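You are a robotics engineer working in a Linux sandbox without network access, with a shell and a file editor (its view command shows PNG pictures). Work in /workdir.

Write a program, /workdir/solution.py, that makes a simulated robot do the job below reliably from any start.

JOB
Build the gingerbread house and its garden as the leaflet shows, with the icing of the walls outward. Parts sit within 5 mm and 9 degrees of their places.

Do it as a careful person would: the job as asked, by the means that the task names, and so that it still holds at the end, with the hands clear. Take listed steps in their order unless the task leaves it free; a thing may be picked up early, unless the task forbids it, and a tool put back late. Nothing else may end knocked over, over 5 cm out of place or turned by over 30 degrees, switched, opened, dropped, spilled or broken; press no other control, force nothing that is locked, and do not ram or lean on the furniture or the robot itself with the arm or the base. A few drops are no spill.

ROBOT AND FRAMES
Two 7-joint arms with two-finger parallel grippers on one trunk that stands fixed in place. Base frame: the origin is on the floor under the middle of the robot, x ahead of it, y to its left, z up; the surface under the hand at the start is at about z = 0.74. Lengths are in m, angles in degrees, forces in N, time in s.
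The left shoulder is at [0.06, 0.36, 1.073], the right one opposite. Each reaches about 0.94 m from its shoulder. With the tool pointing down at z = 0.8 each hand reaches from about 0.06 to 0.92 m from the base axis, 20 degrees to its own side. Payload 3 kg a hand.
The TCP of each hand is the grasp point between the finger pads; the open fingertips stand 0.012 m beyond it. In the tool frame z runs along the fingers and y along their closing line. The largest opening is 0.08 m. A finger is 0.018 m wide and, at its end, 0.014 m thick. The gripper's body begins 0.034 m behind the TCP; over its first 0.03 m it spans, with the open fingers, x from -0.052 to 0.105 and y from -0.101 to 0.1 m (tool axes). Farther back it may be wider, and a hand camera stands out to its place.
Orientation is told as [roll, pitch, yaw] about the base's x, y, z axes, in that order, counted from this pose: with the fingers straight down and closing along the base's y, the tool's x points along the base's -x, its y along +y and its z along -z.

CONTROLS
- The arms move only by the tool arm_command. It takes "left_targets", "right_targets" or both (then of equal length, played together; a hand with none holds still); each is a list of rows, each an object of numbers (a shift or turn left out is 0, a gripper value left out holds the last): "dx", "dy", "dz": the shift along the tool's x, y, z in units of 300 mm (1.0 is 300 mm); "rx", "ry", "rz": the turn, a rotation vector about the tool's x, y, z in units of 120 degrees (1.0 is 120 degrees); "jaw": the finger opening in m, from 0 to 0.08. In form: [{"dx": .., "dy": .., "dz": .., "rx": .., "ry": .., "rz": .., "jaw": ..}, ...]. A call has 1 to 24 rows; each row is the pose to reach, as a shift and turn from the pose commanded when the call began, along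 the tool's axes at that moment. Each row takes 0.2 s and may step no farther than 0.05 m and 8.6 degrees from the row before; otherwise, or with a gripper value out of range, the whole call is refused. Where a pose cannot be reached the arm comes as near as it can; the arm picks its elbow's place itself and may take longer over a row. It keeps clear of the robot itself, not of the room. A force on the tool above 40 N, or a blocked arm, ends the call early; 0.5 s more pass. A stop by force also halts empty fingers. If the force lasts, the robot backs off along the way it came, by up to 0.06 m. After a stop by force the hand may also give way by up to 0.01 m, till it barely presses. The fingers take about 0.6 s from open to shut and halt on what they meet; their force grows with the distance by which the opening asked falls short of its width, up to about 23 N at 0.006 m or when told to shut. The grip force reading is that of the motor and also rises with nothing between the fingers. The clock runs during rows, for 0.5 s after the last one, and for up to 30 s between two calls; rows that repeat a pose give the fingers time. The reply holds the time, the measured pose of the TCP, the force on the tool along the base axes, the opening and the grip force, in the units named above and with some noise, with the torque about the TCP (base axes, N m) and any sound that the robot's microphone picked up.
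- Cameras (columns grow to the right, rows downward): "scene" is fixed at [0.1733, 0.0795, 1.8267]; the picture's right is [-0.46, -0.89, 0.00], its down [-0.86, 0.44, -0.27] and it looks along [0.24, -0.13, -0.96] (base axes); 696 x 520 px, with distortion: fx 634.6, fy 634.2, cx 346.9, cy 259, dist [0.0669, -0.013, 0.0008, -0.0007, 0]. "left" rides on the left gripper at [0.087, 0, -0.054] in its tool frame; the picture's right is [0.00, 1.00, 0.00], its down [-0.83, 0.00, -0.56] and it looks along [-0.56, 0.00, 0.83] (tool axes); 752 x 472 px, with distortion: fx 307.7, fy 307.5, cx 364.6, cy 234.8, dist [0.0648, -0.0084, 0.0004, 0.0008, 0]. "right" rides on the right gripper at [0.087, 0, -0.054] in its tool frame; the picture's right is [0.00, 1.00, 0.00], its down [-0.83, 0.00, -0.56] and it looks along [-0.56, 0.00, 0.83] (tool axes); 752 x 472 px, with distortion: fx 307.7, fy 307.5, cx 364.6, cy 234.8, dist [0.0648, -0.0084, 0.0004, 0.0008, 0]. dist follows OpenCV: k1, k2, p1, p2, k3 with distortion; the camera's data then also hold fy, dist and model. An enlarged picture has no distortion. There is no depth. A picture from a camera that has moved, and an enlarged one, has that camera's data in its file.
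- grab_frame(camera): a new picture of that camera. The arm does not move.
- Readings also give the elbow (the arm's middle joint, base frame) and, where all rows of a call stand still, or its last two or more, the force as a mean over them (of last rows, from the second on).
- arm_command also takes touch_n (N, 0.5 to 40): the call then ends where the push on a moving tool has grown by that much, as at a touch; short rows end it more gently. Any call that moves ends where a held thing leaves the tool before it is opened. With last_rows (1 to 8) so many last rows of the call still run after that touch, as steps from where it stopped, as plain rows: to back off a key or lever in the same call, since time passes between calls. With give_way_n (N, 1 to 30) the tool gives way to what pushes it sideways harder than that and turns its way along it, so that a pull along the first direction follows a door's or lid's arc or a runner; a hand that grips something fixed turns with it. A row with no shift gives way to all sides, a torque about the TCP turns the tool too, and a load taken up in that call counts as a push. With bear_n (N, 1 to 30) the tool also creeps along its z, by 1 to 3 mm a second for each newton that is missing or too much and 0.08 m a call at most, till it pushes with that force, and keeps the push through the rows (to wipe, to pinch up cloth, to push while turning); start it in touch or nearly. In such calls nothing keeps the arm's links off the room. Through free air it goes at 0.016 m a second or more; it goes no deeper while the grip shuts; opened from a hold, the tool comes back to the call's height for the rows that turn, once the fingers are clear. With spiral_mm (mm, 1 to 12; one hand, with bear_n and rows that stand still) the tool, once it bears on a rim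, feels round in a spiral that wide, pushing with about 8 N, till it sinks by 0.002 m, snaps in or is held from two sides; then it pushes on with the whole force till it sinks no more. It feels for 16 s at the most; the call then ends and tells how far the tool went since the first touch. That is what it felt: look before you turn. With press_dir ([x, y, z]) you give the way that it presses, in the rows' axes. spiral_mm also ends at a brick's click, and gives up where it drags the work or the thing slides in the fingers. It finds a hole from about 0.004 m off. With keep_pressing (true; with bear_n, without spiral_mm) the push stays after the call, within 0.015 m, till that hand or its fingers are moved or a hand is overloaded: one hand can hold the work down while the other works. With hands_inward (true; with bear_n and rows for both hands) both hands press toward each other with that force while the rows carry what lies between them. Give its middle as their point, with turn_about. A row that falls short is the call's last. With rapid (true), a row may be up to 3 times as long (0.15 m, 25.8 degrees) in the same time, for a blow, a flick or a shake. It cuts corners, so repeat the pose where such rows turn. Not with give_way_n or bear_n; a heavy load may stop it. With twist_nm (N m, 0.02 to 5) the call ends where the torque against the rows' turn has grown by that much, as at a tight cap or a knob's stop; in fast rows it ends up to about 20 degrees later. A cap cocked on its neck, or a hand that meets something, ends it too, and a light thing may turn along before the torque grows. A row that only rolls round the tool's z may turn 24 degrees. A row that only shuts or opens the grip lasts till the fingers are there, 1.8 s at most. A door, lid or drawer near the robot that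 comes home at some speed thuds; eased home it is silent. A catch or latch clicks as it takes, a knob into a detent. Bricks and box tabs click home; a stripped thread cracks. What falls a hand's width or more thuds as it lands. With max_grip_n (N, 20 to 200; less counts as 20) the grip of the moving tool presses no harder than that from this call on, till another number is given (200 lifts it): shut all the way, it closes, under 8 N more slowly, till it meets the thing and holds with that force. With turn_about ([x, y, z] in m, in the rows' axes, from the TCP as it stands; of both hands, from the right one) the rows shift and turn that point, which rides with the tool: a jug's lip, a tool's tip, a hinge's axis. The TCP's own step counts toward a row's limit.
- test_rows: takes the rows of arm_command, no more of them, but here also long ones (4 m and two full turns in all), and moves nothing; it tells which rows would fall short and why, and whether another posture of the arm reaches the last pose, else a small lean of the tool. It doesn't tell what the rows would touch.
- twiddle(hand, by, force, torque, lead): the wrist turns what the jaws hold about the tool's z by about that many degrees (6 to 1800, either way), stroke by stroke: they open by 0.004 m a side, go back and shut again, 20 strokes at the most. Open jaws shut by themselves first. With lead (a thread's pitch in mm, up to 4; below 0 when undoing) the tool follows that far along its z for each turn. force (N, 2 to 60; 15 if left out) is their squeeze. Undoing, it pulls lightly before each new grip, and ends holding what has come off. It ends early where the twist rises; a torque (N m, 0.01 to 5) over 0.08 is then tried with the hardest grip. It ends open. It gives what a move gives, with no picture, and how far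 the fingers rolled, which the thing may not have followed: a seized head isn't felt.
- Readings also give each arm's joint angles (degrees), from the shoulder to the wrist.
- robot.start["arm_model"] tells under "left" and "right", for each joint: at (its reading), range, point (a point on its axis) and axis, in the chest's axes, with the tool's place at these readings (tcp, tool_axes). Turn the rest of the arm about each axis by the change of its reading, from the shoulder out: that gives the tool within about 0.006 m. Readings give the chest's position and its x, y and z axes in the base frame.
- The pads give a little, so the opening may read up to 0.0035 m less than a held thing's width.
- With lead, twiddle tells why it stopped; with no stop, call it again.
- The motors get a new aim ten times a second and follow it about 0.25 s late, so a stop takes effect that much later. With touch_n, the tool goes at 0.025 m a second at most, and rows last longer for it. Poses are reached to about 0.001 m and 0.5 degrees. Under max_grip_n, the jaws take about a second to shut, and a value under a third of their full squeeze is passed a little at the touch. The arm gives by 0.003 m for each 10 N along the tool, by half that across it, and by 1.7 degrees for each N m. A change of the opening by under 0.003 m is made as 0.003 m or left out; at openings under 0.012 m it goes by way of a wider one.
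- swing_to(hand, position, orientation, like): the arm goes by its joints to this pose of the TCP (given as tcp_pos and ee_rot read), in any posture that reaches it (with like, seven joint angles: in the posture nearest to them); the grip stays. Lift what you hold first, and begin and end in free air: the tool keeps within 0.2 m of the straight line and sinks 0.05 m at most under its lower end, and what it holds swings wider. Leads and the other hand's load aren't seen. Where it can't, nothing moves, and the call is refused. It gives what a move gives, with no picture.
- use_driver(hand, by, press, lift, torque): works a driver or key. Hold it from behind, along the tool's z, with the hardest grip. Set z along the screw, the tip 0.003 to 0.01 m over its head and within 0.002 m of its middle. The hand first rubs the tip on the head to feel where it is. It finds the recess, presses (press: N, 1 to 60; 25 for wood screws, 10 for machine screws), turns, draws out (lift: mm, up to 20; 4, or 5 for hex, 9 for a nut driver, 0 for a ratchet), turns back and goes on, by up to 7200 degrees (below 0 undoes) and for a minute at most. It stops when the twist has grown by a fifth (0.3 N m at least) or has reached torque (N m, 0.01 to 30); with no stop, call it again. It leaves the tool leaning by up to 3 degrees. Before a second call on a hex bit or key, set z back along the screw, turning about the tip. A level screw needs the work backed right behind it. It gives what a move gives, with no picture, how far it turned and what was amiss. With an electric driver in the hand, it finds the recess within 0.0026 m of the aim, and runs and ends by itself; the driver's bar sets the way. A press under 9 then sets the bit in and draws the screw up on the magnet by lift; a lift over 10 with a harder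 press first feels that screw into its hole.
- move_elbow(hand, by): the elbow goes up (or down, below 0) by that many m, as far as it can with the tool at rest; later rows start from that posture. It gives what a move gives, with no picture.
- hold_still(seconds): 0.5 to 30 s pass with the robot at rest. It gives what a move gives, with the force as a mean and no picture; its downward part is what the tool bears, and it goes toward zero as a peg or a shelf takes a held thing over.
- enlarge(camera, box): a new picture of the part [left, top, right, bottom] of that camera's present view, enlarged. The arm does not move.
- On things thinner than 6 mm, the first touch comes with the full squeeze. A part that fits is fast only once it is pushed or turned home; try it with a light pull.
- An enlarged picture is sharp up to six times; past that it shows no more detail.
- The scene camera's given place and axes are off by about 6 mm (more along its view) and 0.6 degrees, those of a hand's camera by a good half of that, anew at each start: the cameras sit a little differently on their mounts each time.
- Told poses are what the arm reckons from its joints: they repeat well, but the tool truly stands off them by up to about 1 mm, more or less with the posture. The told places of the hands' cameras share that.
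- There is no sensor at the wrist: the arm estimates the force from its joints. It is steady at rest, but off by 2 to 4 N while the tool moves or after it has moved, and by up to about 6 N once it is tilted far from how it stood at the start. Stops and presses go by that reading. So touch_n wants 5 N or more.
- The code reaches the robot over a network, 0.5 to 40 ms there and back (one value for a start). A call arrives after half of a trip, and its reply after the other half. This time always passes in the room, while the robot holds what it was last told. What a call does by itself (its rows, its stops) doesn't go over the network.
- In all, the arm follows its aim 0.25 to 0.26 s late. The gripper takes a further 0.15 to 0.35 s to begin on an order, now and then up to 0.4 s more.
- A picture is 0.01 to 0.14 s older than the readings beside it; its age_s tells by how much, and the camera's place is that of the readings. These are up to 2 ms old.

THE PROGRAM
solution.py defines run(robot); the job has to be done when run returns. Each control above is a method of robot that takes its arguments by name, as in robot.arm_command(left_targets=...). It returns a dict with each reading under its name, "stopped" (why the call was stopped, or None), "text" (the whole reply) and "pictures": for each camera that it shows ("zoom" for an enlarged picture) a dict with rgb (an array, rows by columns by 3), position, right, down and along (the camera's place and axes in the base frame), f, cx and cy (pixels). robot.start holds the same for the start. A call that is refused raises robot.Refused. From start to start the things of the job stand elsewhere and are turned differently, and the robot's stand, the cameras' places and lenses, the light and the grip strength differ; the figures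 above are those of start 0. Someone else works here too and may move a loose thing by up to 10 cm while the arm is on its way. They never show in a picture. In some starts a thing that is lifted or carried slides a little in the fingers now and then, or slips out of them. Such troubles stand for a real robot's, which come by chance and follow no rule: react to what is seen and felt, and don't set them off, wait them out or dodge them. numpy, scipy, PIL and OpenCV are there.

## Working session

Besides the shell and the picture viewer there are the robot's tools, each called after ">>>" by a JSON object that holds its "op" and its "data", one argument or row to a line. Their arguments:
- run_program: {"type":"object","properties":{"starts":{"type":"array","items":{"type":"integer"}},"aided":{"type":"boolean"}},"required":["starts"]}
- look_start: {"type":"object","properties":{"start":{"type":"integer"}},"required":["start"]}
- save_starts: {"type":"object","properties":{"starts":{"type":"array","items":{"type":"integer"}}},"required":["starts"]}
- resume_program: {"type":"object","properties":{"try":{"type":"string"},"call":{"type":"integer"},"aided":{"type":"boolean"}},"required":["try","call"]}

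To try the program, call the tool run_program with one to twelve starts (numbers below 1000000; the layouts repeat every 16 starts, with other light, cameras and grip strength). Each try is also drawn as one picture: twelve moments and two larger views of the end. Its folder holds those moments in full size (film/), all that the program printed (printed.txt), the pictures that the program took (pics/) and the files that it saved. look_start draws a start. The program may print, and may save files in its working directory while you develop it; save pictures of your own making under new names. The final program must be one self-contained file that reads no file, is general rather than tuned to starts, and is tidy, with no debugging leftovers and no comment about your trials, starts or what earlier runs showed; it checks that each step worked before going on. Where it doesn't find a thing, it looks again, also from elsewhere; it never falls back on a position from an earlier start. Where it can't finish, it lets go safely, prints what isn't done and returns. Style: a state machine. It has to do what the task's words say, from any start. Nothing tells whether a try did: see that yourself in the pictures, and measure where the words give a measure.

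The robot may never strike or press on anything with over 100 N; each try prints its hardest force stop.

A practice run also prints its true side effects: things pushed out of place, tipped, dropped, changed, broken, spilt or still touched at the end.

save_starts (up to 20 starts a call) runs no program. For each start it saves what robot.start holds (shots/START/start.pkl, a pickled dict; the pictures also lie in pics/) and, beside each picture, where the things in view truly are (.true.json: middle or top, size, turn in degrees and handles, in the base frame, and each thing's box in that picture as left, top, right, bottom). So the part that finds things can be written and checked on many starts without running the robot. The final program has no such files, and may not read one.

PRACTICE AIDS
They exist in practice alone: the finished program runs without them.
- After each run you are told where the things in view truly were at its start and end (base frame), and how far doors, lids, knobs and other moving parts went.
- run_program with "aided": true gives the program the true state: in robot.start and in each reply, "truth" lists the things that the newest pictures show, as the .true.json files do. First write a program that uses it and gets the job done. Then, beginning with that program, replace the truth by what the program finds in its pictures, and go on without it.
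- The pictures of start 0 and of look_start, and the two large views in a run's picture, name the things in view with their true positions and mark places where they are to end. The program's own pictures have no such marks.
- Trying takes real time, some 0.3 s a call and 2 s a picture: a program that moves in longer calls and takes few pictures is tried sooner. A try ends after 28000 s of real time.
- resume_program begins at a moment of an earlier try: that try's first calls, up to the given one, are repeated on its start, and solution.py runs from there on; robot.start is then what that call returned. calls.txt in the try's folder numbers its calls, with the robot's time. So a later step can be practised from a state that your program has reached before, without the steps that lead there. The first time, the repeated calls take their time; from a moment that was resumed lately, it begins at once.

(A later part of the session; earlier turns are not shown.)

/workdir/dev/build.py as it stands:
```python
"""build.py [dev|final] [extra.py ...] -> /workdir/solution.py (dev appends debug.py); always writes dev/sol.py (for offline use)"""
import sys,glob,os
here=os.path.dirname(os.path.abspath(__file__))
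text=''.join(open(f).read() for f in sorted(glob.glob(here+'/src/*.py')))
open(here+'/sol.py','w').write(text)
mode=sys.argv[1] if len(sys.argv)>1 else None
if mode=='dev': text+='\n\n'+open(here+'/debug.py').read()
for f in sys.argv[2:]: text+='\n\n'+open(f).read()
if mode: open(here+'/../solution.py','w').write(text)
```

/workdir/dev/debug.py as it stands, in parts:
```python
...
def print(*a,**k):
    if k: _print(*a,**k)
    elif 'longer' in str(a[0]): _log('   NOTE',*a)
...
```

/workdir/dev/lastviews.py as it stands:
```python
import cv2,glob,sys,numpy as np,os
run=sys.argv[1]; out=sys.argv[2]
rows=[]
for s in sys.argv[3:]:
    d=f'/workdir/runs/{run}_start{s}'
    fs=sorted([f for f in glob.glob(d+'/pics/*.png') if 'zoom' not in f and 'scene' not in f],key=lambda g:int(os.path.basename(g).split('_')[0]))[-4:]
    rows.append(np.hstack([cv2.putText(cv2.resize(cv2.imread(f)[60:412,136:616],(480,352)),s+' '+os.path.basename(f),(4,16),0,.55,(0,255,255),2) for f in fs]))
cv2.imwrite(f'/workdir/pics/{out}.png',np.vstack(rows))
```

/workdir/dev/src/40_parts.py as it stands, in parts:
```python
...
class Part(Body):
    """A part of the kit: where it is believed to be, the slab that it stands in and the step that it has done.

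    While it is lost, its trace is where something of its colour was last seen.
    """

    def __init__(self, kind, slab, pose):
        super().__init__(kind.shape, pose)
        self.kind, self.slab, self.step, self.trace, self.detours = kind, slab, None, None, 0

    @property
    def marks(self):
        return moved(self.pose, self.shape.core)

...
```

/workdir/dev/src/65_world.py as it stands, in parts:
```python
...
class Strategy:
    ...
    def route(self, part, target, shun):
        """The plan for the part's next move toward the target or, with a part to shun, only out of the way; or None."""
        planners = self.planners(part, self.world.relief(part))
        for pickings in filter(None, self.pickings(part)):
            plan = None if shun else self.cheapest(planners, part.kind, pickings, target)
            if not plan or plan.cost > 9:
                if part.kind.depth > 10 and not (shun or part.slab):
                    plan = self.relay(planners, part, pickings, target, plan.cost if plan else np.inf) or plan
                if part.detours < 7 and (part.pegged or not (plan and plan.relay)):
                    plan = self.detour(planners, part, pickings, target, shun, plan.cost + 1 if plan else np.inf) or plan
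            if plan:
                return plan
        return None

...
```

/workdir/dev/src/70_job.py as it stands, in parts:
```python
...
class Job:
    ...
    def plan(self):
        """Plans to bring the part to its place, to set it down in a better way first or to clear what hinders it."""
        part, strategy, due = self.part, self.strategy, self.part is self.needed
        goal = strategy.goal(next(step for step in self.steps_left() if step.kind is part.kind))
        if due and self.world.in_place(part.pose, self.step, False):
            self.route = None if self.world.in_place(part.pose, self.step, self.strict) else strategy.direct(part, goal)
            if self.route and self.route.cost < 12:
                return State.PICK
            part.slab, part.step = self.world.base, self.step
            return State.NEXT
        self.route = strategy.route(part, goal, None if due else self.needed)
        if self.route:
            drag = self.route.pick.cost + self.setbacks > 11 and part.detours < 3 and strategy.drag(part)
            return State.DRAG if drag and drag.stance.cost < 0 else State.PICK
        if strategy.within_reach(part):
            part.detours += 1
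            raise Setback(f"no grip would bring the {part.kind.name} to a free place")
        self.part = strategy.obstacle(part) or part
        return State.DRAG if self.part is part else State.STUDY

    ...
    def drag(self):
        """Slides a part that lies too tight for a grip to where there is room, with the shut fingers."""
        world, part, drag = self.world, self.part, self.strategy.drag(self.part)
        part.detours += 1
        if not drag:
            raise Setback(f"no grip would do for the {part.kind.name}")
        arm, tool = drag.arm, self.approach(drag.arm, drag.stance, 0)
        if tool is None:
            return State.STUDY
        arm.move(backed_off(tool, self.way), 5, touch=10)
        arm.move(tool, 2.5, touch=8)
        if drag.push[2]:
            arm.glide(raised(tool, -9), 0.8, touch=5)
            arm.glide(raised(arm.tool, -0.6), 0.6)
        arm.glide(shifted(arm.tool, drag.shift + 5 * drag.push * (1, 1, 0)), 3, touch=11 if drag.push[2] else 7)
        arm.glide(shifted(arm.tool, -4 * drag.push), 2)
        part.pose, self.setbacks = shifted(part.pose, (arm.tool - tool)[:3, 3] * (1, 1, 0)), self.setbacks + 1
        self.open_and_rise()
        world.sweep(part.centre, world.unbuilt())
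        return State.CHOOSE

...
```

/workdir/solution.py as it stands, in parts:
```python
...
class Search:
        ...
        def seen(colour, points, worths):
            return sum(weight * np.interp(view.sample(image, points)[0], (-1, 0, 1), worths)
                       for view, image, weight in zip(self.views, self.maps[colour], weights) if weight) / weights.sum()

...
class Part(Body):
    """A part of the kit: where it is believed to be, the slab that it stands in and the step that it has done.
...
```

```bash
cd /workdir; python - <<'E'
def sub(p,old,new):
    s=open(p).read(); assert s.count(old)==1,(p,old); open(p,'w').write(s.replace(old,new))
sub('dev/src/40_parts.py',"""        self.kind, self.slab, self.step, self.trace, self.detours = kind, slab, None, None, 0
""","""        self.kind, self.slab, self.step, self.trace = kind, slab, None, None
        self.detours = self.drags = 0
""")
sub('dev/src/40_parts.py',"""    While it is lost, its trace is where something of its colour was last seen.
""","""    While it is lost, its trace is where something of its colour was last seen.
    Its detours are its moves to other places than its own, the drags among them.
""")
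sub('dev/src/65_world.py',"if part.detours < 7 and (part.pegged","if part.detours - part.drags < 7 and (part.pegged")
sub('dev/src/70_job.py',"""        part.detours += 1
        if not drag:""","""        part.detours, part.drags = part.detours + 1, part.drags + 1
        if not drag:""")
sub('dev/src/70_job.py',"(arm.tool - tool)[:3, 3] * (1, 1, 0)), self.setbacks + 1","(arm.tool - tool)[:3, 3] * (1, 1, 0)), self.setbacks + 0.5")
E
python dev/build.py; python dev/build.py final; diff dev/final_076.py solution.py; awk 'length>124' solution.py | wc -l; python dev/lastviews.py 076 a 180 181 182 183 184; python dev/lastviews.py 076 b 185 187 188 189 172; ls -la pics/a.png pics/b.png
```

```text
925a926
>     Its detours are its moves to other places than its own, the drags among them.
930c931,932
<         self.kind, self.slab, self.step, self.trace, self.detours = kind, slab, None, None, 0
---
>         self.kind, self.slab, self.step, self.trace = kind, slab, None, None
>         self.detours = self.drags = 0
2001c2003
<                 if part.detours < 7 and (part.pegged or not (plan and plan.relay)):
---
>                 if part.detours - part.drags < 7 and (part.pegged or not (plan and plan.relay)):
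2363c2365
<         part.detours += 1
---
>         part.detours, part.drags = part.detours + 1, part.drags + 1
2376c2378
<         part.pose, self.setbacks = shifted(part.pose, (arm.tool - tool)[:3, 3] * (1, 1, 0)), self.setbacks + 1
---
>         part.pose, self.setbacks = shifted(part.pose, (arm.tool - tool)[:3, 3] * (1, 1, 0)), self.setbacks + 0.5
0
-rw-r--r-- 1 agent agent 5975494 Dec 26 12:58 pics/a.png
-rw-r--r-- 1 agent agent 5922956 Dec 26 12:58 pics/b.png
```

View /workdir/pics/a.png

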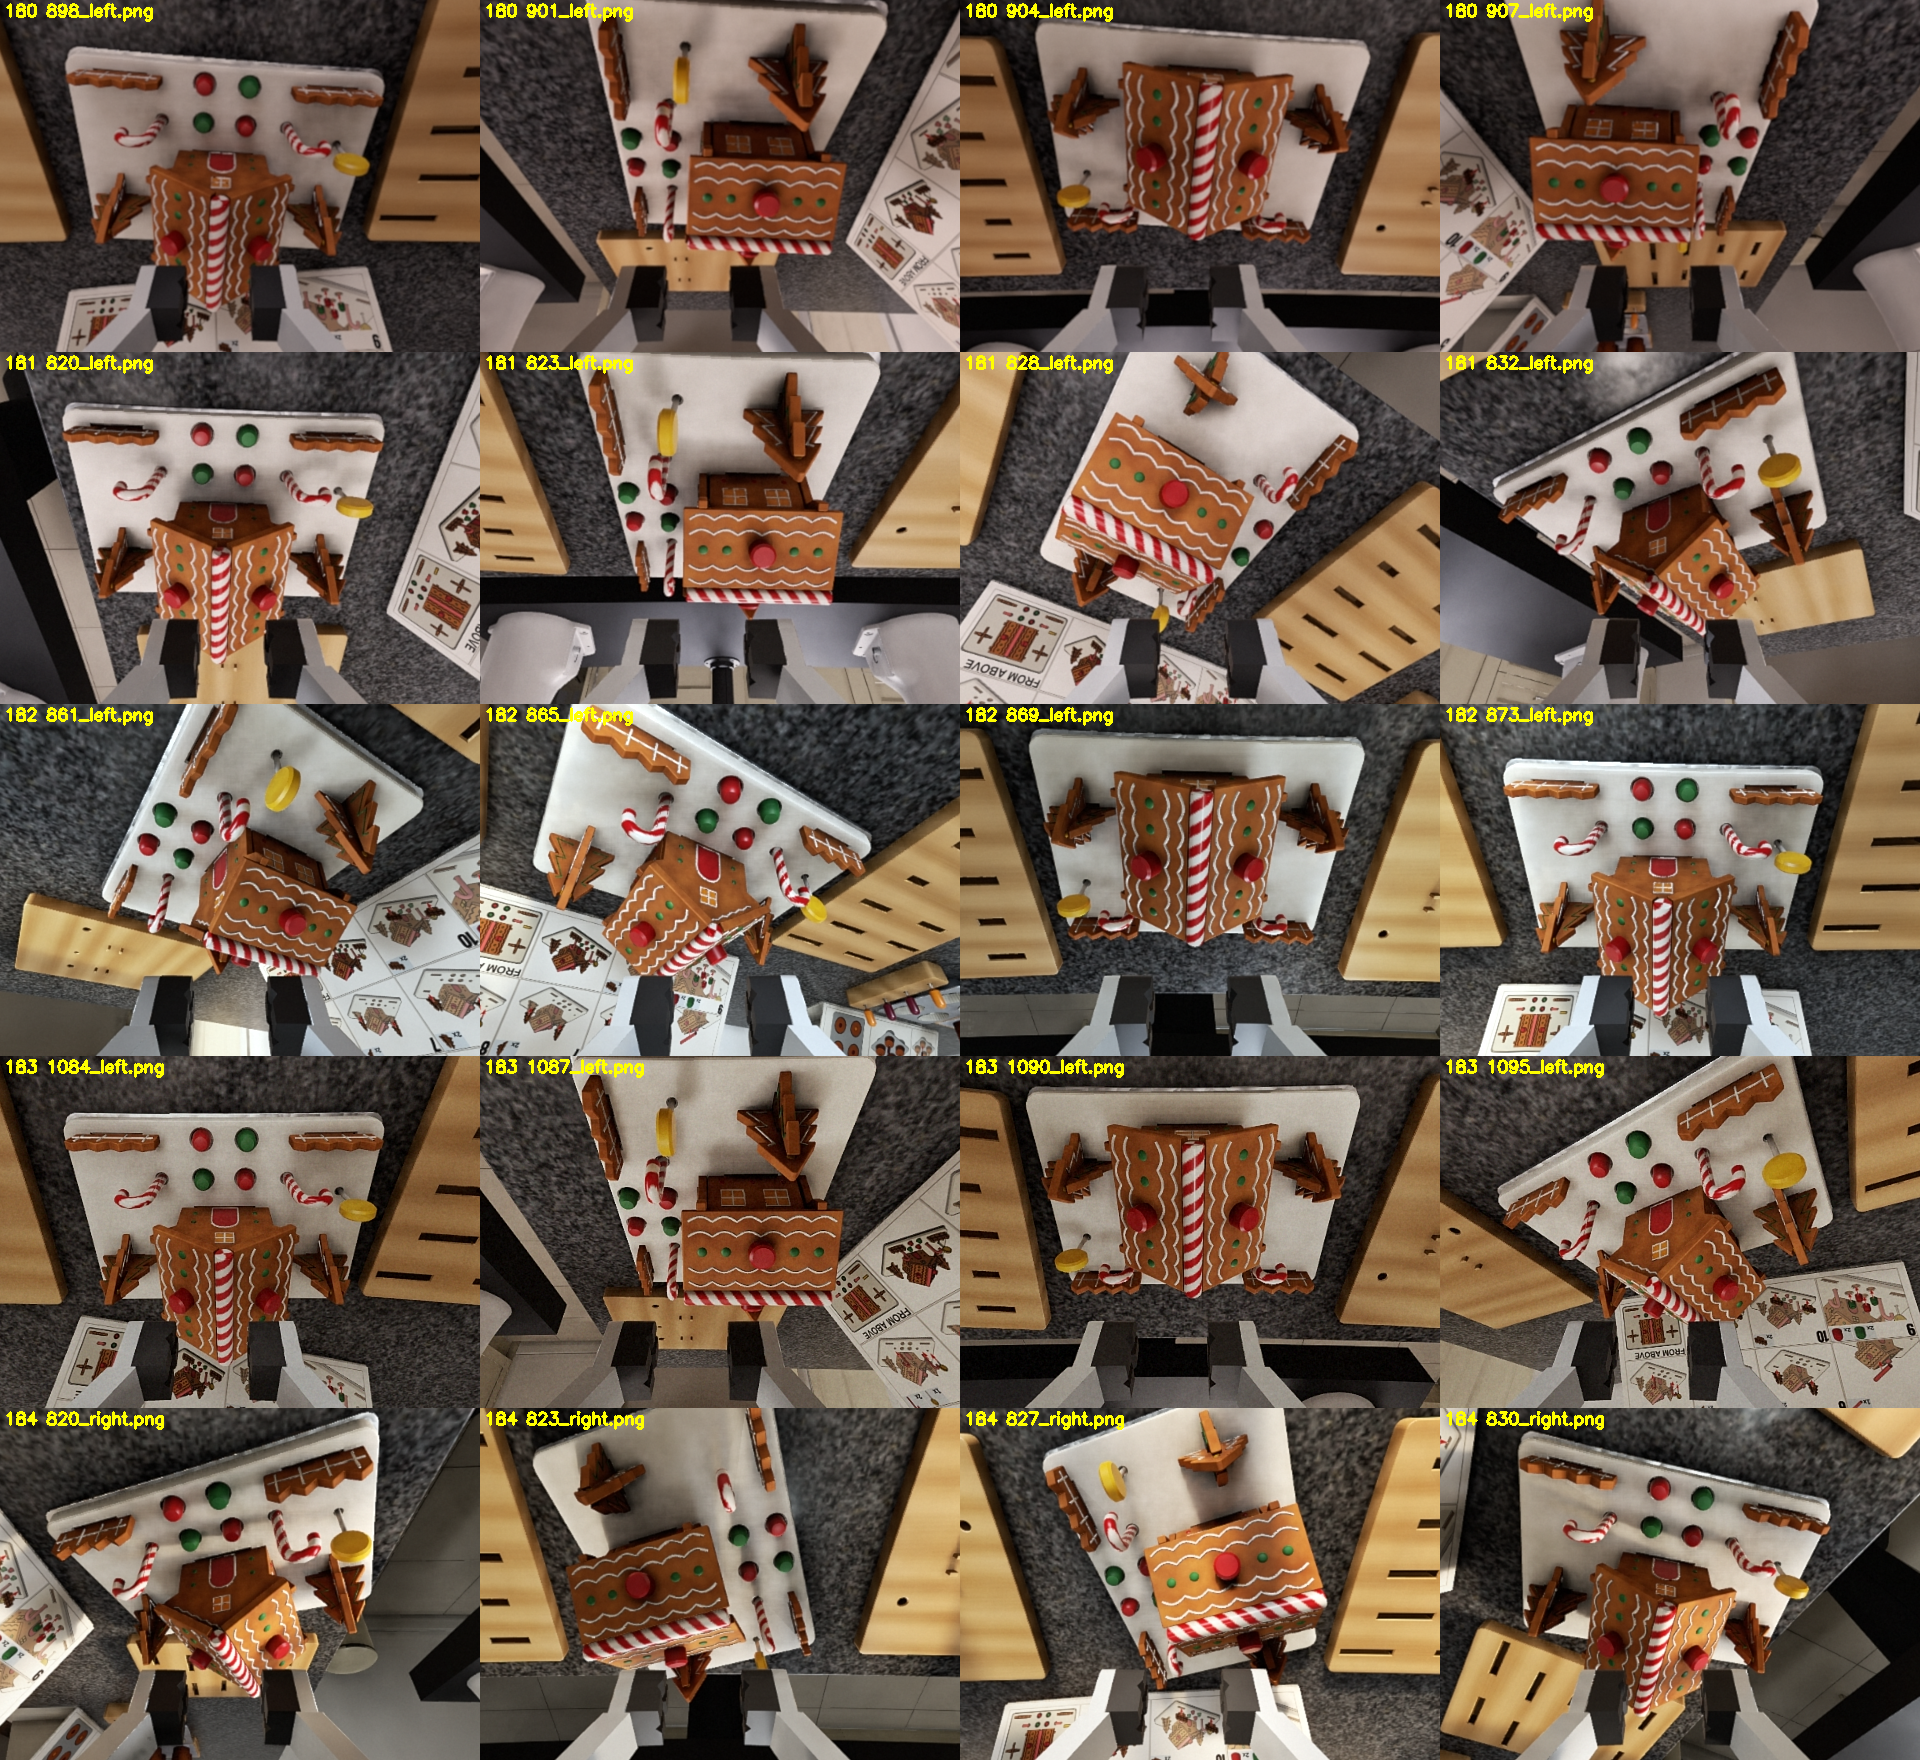

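View /workdir/pics/b.png

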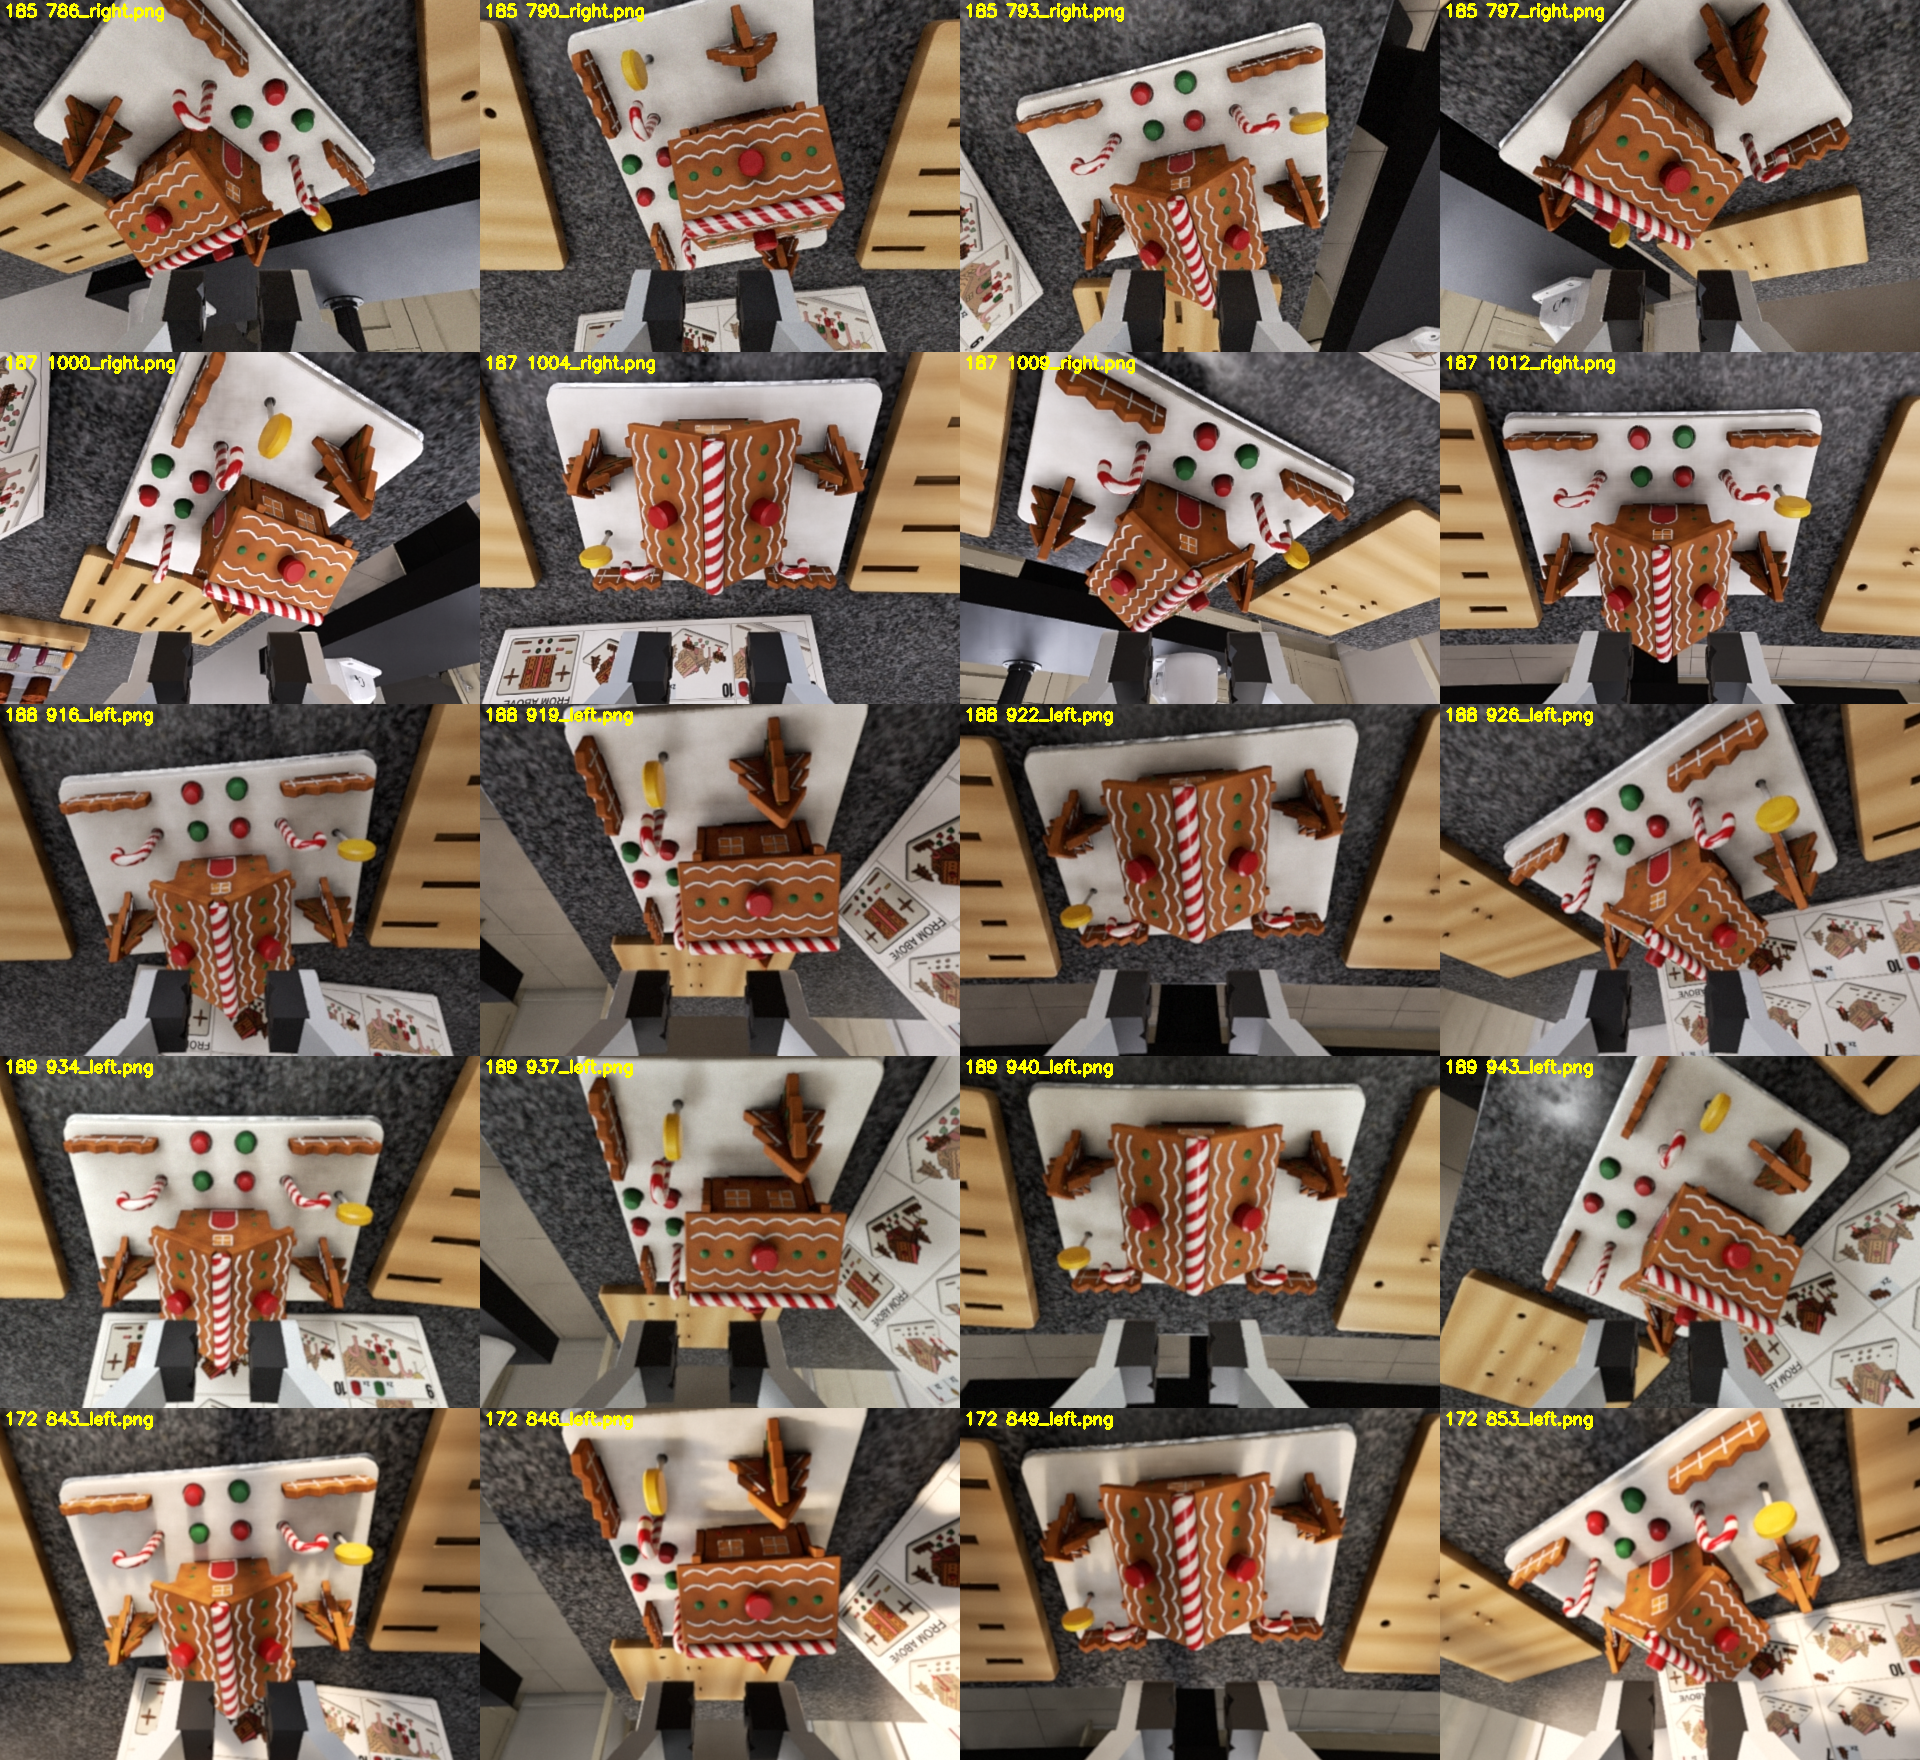

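```bash
cd /workdir; cp solution.py dev/final_077.py; python -c "import solution; print(solution.Part(solution.LOLLY,None,None).drags)"
```

```text
0
```

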